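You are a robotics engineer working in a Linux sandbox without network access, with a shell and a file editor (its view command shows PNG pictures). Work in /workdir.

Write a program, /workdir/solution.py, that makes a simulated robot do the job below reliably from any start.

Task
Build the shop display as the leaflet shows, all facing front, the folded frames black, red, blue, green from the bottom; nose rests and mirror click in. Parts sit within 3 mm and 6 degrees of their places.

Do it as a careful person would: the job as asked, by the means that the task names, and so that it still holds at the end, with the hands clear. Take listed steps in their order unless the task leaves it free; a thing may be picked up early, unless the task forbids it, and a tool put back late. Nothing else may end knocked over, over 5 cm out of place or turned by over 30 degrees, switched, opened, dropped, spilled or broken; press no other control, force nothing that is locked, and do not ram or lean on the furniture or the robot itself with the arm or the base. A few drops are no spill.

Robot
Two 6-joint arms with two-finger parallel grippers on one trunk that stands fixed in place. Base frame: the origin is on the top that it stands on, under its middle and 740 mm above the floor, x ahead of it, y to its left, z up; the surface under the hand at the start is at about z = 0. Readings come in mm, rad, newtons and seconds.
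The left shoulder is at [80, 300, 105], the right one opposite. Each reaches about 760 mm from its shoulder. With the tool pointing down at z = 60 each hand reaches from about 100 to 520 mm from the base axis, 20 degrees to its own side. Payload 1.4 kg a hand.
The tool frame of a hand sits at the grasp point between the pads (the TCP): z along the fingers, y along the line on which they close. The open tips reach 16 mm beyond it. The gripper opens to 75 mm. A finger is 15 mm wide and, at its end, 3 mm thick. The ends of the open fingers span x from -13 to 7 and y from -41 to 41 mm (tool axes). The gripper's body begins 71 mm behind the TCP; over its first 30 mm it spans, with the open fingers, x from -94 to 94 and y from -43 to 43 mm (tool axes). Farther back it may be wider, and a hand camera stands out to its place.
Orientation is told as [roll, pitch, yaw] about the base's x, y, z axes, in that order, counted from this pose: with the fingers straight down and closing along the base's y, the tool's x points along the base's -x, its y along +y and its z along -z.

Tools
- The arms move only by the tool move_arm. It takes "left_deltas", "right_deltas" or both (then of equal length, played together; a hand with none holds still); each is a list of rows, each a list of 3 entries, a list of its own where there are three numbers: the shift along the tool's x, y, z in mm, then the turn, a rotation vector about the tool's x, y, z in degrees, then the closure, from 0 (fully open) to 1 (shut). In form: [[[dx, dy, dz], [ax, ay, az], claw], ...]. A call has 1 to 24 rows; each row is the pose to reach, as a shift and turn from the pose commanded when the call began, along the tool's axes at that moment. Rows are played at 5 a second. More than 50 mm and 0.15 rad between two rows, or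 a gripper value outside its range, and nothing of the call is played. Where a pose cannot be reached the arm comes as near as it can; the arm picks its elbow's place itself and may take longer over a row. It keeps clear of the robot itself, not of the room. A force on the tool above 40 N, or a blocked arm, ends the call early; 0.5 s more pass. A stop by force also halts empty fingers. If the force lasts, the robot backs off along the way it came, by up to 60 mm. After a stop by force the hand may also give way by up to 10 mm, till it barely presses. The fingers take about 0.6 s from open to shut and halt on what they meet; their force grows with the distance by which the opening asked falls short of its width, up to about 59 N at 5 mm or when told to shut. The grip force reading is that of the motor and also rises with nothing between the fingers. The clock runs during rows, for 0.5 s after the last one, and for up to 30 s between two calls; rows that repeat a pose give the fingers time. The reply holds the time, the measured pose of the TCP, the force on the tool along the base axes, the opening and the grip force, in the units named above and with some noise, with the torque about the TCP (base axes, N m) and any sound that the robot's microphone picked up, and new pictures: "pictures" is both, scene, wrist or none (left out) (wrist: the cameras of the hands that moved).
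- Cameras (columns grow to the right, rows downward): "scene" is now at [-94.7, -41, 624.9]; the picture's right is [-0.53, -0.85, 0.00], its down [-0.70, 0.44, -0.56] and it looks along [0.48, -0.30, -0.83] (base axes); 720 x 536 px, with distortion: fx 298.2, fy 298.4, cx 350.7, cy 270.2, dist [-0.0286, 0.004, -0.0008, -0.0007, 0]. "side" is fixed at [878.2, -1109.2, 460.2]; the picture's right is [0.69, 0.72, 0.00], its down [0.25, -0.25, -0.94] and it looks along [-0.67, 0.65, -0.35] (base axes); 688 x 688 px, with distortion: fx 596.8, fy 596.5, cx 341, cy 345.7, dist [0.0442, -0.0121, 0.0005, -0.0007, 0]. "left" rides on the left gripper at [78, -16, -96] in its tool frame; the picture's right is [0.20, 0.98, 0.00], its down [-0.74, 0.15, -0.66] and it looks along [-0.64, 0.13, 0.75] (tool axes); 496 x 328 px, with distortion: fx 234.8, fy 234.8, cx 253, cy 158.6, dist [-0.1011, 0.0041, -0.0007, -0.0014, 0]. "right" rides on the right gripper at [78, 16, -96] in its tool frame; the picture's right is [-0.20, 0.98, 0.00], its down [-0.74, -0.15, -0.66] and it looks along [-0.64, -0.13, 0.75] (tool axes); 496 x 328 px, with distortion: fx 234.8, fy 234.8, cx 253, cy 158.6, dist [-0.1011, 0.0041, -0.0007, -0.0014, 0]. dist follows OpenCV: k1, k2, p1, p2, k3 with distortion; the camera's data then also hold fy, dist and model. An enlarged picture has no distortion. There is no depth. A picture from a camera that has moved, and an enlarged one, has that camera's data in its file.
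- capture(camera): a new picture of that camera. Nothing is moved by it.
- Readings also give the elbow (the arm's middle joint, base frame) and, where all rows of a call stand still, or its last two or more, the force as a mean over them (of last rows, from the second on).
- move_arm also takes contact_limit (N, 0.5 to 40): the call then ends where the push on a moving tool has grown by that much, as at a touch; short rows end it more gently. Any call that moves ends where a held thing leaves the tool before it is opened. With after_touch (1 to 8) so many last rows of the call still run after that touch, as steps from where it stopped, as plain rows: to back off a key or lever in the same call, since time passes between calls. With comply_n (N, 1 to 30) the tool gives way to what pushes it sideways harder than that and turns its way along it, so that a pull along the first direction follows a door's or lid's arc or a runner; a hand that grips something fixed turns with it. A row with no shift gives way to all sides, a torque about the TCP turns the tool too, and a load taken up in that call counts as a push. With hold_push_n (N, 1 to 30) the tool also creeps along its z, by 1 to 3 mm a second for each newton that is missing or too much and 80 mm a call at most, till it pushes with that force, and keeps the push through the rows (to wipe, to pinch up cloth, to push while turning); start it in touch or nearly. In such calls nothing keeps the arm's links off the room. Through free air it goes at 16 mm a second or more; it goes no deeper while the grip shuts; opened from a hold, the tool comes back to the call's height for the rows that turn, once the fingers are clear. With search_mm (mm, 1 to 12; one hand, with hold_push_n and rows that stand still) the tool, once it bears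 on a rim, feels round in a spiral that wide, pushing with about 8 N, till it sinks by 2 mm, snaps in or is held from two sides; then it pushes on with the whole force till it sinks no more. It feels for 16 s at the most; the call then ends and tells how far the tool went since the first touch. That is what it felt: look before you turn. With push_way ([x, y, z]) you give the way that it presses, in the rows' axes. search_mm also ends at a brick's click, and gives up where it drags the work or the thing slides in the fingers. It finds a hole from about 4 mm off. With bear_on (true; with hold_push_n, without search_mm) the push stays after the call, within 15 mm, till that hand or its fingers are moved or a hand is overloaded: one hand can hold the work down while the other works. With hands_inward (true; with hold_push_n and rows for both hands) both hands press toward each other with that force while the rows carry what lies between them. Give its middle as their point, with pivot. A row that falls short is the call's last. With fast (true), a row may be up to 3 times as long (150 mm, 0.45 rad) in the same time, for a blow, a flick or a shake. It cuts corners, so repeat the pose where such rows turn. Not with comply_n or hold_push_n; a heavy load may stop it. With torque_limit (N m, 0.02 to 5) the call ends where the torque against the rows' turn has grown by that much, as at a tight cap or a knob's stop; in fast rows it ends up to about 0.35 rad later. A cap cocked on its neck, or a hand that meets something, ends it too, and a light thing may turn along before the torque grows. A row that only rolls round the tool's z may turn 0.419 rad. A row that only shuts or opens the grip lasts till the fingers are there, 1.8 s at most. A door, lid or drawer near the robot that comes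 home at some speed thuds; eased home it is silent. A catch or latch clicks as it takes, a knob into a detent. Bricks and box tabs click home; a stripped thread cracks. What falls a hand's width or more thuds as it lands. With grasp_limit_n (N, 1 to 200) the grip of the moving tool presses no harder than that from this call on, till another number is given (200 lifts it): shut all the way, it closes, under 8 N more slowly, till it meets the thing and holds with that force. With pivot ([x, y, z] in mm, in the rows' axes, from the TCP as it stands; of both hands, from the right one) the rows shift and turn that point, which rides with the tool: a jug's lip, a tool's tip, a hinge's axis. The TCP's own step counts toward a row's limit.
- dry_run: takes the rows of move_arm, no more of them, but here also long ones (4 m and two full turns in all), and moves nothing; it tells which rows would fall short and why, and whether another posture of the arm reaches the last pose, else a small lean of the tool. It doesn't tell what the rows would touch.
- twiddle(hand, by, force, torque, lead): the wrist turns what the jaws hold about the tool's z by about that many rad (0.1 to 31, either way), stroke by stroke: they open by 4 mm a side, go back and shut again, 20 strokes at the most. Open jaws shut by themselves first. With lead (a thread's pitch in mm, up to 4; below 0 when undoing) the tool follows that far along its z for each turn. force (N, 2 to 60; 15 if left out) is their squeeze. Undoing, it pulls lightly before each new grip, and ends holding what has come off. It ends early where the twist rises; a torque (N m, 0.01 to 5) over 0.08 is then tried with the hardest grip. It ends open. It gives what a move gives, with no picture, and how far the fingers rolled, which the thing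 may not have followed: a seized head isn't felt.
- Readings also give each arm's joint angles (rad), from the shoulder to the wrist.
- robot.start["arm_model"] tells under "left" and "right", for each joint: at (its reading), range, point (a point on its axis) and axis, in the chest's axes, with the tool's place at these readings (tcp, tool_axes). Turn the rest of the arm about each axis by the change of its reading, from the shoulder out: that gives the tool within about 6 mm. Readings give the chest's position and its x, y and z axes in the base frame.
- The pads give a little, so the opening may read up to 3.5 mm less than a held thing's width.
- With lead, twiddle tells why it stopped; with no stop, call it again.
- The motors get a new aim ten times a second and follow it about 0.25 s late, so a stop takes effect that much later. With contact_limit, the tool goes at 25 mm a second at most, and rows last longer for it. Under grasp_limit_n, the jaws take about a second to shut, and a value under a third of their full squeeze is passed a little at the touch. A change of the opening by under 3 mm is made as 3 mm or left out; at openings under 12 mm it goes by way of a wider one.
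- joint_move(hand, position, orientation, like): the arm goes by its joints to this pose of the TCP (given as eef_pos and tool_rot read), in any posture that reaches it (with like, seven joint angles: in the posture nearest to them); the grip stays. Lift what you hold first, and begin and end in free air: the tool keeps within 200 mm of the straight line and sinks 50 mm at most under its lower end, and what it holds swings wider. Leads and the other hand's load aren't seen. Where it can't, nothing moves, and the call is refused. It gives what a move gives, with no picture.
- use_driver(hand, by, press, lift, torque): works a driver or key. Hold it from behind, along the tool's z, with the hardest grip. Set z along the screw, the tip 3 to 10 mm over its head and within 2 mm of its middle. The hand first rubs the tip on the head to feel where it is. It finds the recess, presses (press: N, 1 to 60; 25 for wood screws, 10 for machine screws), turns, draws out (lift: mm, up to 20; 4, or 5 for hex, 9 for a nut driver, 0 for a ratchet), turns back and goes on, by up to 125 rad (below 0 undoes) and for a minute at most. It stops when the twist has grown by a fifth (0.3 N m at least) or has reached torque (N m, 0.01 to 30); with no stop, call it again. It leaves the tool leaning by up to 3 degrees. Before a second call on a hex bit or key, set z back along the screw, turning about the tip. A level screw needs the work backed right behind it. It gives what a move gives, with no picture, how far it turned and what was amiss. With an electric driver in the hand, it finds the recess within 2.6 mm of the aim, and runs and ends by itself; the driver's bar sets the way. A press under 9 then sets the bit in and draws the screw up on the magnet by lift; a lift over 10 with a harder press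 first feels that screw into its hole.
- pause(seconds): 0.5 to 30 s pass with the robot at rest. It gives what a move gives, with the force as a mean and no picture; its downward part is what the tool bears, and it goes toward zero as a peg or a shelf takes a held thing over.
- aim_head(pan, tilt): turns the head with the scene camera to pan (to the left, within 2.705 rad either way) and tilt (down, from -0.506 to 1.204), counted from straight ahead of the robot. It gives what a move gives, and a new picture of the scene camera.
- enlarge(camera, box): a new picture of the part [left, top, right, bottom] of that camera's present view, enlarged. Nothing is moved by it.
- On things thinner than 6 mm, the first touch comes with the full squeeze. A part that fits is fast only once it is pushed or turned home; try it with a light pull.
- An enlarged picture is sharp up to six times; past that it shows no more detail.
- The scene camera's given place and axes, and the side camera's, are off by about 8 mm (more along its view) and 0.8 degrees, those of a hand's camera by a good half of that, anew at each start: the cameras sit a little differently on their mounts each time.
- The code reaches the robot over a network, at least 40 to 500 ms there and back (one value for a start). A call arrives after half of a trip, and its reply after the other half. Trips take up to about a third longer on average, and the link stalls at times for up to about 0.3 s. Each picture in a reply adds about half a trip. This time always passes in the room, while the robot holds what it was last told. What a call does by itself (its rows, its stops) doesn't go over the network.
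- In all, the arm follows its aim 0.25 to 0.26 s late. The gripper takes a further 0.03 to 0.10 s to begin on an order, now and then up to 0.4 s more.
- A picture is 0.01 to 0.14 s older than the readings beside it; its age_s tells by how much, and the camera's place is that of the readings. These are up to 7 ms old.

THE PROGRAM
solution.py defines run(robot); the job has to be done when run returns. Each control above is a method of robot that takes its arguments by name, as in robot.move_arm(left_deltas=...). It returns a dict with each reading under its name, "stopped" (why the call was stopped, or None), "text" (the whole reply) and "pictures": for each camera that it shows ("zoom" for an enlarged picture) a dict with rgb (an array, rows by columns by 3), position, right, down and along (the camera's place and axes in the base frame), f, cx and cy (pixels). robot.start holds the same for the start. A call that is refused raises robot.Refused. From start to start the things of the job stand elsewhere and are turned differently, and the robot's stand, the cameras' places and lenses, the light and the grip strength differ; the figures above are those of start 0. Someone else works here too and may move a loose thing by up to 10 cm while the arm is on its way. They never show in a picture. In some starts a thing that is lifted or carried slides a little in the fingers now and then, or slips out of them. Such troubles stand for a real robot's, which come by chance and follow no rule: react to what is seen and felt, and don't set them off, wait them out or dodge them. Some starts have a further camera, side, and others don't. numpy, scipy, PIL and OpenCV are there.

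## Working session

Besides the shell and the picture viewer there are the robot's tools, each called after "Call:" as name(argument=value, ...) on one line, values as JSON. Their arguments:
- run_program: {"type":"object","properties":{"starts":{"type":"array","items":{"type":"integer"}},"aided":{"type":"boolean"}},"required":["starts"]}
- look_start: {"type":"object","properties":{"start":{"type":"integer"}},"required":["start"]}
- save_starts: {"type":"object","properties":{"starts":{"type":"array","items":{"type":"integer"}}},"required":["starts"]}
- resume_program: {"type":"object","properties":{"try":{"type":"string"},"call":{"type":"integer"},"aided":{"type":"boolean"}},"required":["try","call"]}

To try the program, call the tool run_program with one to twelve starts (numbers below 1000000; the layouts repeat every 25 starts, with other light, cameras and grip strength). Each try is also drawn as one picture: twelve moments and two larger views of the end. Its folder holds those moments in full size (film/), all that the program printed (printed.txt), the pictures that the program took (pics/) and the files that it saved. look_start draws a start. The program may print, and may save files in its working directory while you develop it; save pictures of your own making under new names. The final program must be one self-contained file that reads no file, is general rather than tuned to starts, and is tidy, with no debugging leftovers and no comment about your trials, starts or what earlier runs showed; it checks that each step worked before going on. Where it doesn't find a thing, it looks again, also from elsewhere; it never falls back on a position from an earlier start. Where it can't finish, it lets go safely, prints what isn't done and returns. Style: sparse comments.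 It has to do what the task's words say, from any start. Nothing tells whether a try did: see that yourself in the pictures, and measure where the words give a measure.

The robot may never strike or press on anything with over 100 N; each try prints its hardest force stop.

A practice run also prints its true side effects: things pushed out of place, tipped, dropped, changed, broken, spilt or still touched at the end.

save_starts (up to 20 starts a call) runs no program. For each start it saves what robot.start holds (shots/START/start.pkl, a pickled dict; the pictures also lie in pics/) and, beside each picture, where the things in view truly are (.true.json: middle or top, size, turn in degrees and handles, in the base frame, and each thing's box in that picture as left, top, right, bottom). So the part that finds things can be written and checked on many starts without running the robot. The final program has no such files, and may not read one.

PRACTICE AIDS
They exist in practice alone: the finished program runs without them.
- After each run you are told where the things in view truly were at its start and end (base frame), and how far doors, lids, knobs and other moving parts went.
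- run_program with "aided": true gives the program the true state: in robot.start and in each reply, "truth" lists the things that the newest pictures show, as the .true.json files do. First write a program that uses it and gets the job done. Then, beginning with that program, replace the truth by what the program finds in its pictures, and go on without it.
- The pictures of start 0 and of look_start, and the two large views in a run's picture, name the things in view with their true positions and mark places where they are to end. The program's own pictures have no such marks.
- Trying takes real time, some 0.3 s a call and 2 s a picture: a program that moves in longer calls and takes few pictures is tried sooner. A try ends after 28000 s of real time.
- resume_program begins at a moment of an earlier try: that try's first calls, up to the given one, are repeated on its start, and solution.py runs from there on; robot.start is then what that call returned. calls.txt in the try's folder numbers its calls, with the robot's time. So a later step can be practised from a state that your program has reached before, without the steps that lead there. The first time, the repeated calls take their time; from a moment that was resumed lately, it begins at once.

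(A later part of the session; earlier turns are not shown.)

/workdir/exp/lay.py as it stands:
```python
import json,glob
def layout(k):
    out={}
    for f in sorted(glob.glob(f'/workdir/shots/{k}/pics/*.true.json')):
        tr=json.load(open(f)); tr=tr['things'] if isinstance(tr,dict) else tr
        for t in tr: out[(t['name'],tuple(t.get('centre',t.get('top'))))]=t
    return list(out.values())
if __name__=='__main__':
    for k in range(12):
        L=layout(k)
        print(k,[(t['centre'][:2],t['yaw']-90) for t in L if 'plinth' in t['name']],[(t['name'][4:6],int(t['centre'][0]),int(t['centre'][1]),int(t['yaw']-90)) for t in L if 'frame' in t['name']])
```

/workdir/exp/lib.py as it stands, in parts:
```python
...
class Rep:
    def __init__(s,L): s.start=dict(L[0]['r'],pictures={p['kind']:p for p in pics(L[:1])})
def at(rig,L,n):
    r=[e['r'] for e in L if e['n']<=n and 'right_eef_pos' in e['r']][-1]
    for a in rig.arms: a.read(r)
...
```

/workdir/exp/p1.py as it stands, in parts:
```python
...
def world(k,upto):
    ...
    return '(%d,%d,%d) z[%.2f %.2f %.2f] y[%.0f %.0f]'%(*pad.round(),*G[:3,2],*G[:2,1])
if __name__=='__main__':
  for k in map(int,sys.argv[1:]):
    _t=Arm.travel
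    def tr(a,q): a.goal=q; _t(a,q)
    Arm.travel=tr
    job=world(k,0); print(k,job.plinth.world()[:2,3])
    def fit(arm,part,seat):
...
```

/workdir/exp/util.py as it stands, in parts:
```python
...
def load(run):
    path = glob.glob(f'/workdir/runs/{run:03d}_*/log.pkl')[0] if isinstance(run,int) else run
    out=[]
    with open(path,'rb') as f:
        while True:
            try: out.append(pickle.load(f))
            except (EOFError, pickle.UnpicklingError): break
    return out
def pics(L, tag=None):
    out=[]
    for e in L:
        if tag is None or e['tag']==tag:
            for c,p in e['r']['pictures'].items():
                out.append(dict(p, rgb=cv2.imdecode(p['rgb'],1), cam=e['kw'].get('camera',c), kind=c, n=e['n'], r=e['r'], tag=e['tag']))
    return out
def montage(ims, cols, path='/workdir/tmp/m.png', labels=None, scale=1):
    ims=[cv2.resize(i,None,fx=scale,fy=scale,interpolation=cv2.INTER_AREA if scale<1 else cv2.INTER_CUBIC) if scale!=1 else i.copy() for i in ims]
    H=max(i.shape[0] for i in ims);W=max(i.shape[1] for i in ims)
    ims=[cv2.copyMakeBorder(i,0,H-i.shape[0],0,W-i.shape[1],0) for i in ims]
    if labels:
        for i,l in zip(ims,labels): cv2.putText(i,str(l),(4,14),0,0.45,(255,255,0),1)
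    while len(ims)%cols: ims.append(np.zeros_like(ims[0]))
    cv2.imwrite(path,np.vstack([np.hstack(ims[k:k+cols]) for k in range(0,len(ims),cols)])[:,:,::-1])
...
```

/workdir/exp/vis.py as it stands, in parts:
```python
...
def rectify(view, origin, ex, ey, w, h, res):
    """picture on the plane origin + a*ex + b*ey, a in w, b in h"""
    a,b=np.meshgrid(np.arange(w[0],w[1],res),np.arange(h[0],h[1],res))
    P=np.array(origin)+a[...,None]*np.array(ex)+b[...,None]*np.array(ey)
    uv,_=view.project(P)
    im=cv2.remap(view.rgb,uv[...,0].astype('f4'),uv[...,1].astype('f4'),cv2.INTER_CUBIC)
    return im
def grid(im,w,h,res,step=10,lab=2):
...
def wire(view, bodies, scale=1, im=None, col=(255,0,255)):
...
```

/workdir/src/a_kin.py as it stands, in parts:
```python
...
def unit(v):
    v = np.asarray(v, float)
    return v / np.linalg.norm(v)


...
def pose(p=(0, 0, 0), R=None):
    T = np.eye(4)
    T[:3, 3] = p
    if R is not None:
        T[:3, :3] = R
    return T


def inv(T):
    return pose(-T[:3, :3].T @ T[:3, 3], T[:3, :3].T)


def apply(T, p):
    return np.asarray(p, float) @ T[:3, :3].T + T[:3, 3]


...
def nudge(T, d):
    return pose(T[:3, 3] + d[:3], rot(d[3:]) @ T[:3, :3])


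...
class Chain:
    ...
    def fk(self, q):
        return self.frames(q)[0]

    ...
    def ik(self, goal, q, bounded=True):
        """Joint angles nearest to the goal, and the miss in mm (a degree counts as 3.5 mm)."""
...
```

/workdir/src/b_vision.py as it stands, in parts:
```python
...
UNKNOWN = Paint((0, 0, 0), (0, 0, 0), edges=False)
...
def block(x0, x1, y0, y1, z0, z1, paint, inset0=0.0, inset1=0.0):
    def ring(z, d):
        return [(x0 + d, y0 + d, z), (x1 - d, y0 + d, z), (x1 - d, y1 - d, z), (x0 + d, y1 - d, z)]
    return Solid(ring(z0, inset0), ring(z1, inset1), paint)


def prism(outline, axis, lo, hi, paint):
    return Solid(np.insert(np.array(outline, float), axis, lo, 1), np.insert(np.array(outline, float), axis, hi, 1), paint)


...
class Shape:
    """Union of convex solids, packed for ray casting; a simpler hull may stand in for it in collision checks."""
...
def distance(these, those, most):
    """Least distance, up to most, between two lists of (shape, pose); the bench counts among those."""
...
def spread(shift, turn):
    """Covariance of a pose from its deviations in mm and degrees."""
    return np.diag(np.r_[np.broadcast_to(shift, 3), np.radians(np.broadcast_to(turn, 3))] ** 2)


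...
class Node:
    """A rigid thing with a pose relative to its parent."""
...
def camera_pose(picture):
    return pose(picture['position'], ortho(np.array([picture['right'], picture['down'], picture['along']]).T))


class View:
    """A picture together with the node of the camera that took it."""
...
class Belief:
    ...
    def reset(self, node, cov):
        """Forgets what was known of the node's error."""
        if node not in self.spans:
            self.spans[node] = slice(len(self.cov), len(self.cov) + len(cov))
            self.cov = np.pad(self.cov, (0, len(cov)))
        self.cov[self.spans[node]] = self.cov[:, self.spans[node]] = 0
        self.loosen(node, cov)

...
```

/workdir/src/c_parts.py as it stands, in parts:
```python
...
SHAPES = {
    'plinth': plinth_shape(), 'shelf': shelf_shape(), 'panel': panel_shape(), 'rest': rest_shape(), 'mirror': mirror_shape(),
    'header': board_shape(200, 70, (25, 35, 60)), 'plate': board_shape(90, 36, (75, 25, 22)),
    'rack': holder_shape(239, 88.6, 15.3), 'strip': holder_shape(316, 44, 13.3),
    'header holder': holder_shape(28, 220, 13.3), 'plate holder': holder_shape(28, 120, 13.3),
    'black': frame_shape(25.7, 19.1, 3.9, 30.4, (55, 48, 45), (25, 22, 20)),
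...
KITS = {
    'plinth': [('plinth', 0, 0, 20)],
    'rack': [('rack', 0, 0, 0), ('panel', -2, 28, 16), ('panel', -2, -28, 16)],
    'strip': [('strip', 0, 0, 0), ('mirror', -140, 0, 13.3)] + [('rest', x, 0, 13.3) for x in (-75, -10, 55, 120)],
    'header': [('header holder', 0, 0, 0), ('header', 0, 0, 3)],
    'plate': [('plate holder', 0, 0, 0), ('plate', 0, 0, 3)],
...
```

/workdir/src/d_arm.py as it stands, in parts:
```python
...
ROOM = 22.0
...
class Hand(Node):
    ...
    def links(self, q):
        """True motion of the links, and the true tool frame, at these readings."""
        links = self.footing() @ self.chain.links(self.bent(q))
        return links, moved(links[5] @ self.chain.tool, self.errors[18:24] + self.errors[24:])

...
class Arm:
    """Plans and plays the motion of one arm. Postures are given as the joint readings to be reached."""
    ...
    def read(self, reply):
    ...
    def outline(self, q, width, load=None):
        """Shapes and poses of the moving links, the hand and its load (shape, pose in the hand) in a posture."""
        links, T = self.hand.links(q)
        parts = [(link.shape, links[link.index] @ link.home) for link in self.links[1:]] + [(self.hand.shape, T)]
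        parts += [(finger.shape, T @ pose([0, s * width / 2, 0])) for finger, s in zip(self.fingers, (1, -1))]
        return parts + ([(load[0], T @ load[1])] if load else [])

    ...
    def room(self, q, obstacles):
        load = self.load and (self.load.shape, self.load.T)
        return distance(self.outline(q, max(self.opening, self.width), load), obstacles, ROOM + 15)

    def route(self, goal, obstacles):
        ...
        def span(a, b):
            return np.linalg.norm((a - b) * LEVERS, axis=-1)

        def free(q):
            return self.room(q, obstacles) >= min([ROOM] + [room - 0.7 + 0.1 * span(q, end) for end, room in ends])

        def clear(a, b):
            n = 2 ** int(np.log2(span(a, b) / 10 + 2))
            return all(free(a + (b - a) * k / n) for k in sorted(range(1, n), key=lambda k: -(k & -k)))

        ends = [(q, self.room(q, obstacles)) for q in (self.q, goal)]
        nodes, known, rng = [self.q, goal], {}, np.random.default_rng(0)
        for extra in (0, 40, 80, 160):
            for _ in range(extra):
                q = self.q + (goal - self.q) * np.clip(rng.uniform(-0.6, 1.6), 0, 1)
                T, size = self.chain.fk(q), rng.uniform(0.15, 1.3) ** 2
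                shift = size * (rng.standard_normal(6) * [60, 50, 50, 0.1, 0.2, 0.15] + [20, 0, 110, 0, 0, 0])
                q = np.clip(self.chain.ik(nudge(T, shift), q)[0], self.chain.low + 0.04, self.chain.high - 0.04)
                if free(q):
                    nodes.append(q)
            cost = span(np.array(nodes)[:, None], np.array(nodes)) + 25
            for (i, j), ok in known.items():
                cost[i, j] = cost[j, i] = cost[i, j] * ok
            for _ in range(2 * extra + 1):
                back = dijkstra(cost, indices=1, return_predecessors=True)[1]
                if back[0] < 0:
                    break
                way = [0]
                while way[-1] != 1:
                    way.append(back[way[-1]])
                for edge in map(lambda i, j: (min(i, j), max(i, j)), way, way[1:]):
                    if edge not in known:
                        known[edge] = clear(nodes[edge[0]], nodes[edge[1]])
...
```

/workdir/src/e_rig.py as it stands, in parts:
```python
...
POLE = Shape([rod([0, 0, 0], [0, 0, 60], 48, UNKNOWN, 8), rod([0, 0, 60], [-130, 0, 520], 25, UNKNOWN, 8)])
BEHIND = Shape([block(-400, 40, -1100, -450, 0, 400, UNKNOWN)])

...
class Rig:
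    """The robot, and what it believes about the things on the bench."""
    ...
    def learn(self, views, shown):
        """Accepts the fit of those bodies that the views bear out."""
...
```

View /workdir/tmp/m.png

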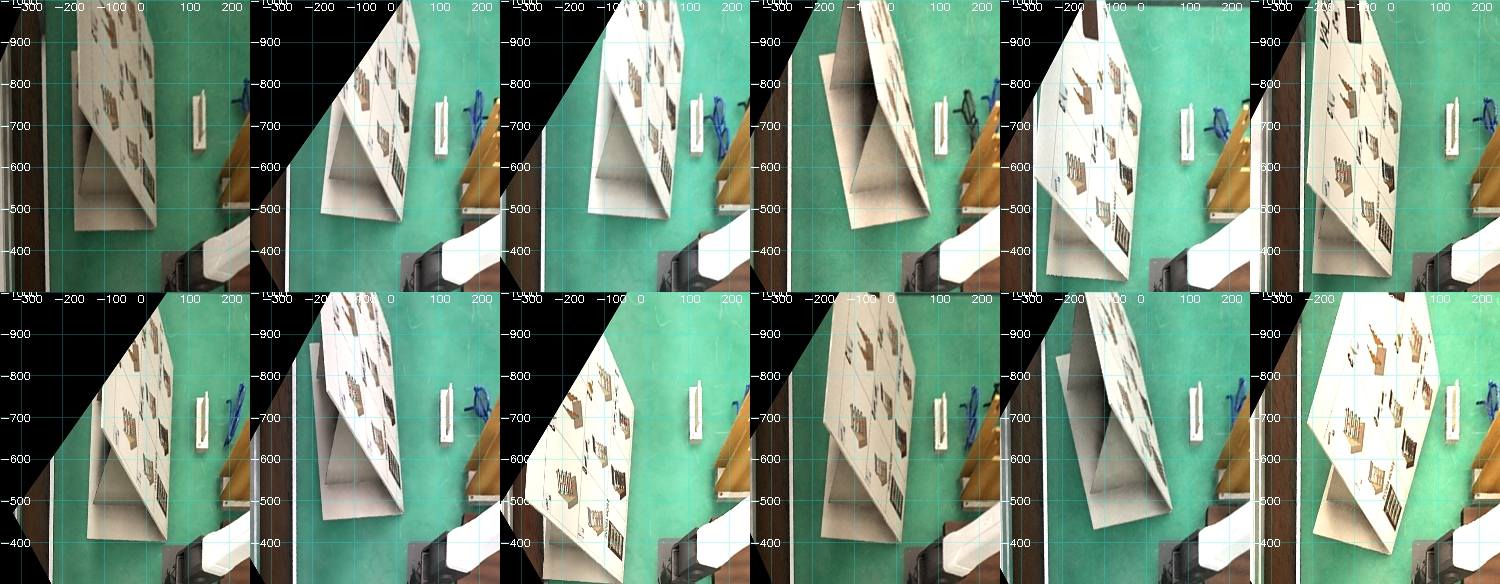

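```bash
cd /workdir; python - <<'EOF'
s=open('src/e_rig.py').read()
s=s.replace("BEHIND = Shape([block(-400, 40, -1100, -450, 0, 400, UNKNOWN)])","BEHIND = Shape([prism([(90, 0), (-70, 270), (-250, 0)], 1, -1000, -430, UNKNOWN)])")
open('src/e_rig.py','w').write(s)
s=open('src/d_arm.py').read()
s=s.replace('''        return distance(self.outline(q, max(self.opening, self.width), load), obstacles, ROOM + 15)
''','''        outline = self.outline(q, max(self.opening, self.width), load)
        return min(distance(outline[:2], obstacles, ROOM) + 8, distance(outline[2:], obstacles, ROOM + 8))
''')
old=s[s.index("        for extra in (0, 40"):s.index("                back = dijkstra")]
s=s.replace(old,'''        lifts = [(t, np.array([ahead, 0, up, 0, 0, 0])) for t in (0, 0.5, 1) for ahead in (0, 60) for up in (25, 55, 100, 160, 230)]
        strays = [(np.clip(rng.uniform(-0.6, 1.6), 0, 1), rng.uniform(0.2, 1.3) ** 2 * rng.normal([20, 0, 110, 0, 0, 0], [60, 50, 50, 0.1, 0.2, 0.15]))
                  for _ in range(150)]
        for batch in ([], lifts, strays[:50], strays[50:]):
            for t, shift in batch:
                q = self.q + (goal - self.q) * t
                q = np.clip(self.chain.ik(nudge(self.chain.fk(q), shift), q)[0], self.chain.low + 0.04, self.chain.high - 0.04)
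                if free(q):
                    nodes.append(q)
            cost = span(np.array(nodes)[:, None], np.array(nodes)) + 25
            for (i, j), ok in known.items():
                cost[i, j] = cost[j, i] = cost[i, j] * ok
            for _ in range(8 * len(nodes)):
''')
open('src/d_arm.py','w').write(s)
s=open('exp/p1.py').read()
s=s.replace("    _t=Arm.travel\n    def tr(a,q): a.goal=q; _t(a,q)\n    Arm.travel=tr\n","").replace("if __name__","_t=Arm.travel\ndef tr(a,q): a.goal=q; _t(a,q)\nArm.travel=tr\nif __name__")
open('exp/p1.py','w').write(s)
EOF
cd exp; python p1.py 0 9
```

```text
0 [ 316. -324.]
   panel (22,0,32) z[0.00 0.00 -1.00] y[0 1] margin 0.37 0.1s 0.2s [9, 14]
   panel (22,0,32) z[0.00 0.00 -1.00] y[0 1] margin 0.35 0.1s 0.3s [16, 13]
   shelf (0,0,10) z[0.00 0.00 -1.00] y[-1 0] margin 0.36 0.0s 0.5s [21, 16]
   shelf (0,0,10) z[0.00 0.00 -1.00] y[-1 0] margin 0.29 0.0s 0.4s [17, 17]
   shelf (0,0,10) z[0.00 0.00 -1.00] y[-1 0] margin 0.16 0.0s 0.4s [17, 19]
   shelf (0,0,10) z[0.09 0.00 -1.00] y[-1 0] margin 0.05 0.8s 0.5s [20, 21]
   rest (0,0,15) z[0.00 0.34 -0.94] y[-1 0] margin 0.24 0.3s 3.1s [26, 33]
   rest (0,0,15) z[0.00 0.17 -0.98] y[-1 0] margin 0.23 0.0s 0.7s [25, 24]
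   rest (0,0,15) z[0.00 0.17 -0.98] y[-1 0] margin 0.11 0.1s 0.4s [19, 20]
   rest (0,0,15) z[0.14 0.00 -0.99] y[-1 0] margin 0.09 0.3s 0.5s [24, 24]
   plate (0,0,29) z[0.00 0.00 -1.00] y[1 0] margin 0.32 0.0s 0.4s [25, 19]
9 [ 266. -331.]
   panel (22,0,32) z[0.00 0.00 -1.00] y[0 1] margin 0.39 0.1s 0.2s [9, 15]
   panel (22,0,32) z[0.00 0.00 -1.00] y[0 1] margin 0.38 0.1s 0.3s [18, 11]
   shelf no grip reaches the shelf
        hover 0.0 m0.41(J4) upper-panel:15.0
        seat 0.0 m0.49(J6) upper-panel:15.0 f1-panel:16.7 f2-plinth:18.5 f1-plinth:18.5
        pick 0.0 m0.39(J4) upper-panel:-24.3 f2-bench:2.5 f1-bench:2.5
   shelf (0,-20,10) z[0.00 0.34 -0.94] y[-1 0] margin 0.15 1.3s 1.2s [23, 22]
   shelf (0,-20,10) z[0.00 0.00 -1.00] y[-1 0] margin 0.12 0.1s 1.4s [25, 20]
   shelf no grip reaches the shelf
        hover 19.0 m0.00(J4) f1-panel:8.0 upper-panel:20.1
        seat 3.2 m0.00(J4) f1-panel:1.1 f2-shelf:20.0 upper-panel:20.7
        pick 0.0 m0.64(J4) f2-bench:2.5 f1-bench:2.5 upper-panel:18.2
   rest no grip reaches the rest
        hover 0.0 m0.38(J4) upper-panel:15.0 f2-shelf:19.1 f1-shelf:19.1
        seat 0.0 m0.45(J4) f2-shelf:2.1 f1-shelf:7.0 upper-panel:15.0
        pick 37.4 m0.00(J4) upper-panel:-6.8 f1-strip:-6.5 f2-strip:-5.7 f1-bench:4.9
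   rest no clear way for the right arm
        [-0.12 -0.34  2.08  1.39  1.57 -1.67] m0.14(J4) f2-shelf:8.1 f1-shelf:8.1 f1-shelf:16.3 upper-panel:20.1
        [ 1.09  1.02  0.49  1.51  1.76 -0.49] m0.02(J4) upper-panel:4.3 wrist-left hand:9.5
   rest no clear way for the right arm
        [-0.12 -0.34  2.08  1.39  1.57 -1.67] m0.14(J4) f2-shelf:8.1 f1-shelf:8.1 f1-shelf:16.3 upper-panel:20.1
        [ 1.15  0.92  0.66  1.51  1.64 -0.42] m0.02(J4) upper-panel:8.8 wrist-left hand:19.7
   rest no grip reaches the rest
        hover 17.3 m0.00(J4) f2-shelf:8.9 f1-shelf:10.2 upper-panel:20.7
        seat 5.2 m0.00(J4) f1-shelf:3.0 f2-shelf:3.4 f1-panel:18.6 upper-panel:21.1
        pick 0.0 m0.25(J4) f2-strip:7.0 f1-strip:7.0 upper-panel:13.1 hand-mirror:18.2
   plate (0,0,29) z[0.00 0.00 -1.00] y[1 0] margin 0.39 0.0s 0.6s [25, 23]
```

```bash
cd /workdir/exp; cat > u1.py <<'EOF'
from lib import *
L=load('/workdir/runs/007_start0/log.pkl'); rig=Rig(Rep(L)); R=rig.right
V=[View(p,rig.head) for p in pics(L,'A')]
def add(kind,T):
    root=Node(kind,None,T); rig.belief.reset(root,spread([.5,.5,.2],.2))
    B=[Node(name,SHAPES[name],pose(pl),root) for name,*pl in KITS.get(kind,[(kind,0,0,0)])]; rig.things+=B; return B
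for n,p in (('rack',[285,-530,0]),('plate',[115,-685,0]),('header',[115,-65,0]),('strip',[280,95,0]),('plinth',[316,-324,0])): add(n,pose(p))
rig.learn(V,rig.things)
p=L[0]['r']['pictures']['side']; side=Node('side',None,camera_pose(p)); rig.belief.reset(side,spread(10,.9))
sv=View(pics(L[:1])[[q['kind'] for q in pics(L[:1])].index('side')],side); rig.learn([sv],rig.things)
for p in pics(L,'wrist'):
    at(rig,L,p['n']); rig.learn([View(p,R.camera)],rig.things)
ims=[]
def show1(v,ex,w):
    W=R.links[1].world(); o=apply(W,[80,-300,105])
    im=rectify(v,o,W[:3,:3]@ex,-W[:3,2],w,(-320,70),0.45)
    im2=rectify(type('V',(),dict(project=v.project,rgb=wire(v,R.links[1:2],1)))(),o,W[:3,:3]@ex,-W[:3,2],w,(-320,70),0.45)
    ims.append(grid(np.clip(im2*1.4,0,255).astype('u1'),w,(-320,70),0.45))
    print(unit(apply(inv(W),v.camera.world()[:3,3])-[80,-300,200]))
at(rig,L,0); show1(V[0],[.8,.6,0],(-80,80)); show1(sv,[.6,.8,0],(-80,80))
P=pics(L,'B'); at(rig,L,P[0]['n']); show1(View(P[0],rig.head),[1,0,0],(-80,80))
montage(ims,3)
EOF
python u1.py
```

```text
[-0.71  0.46  0.53]
[ 0.5  -0.71  0.49]
[0.19 0.54 0.82]
```

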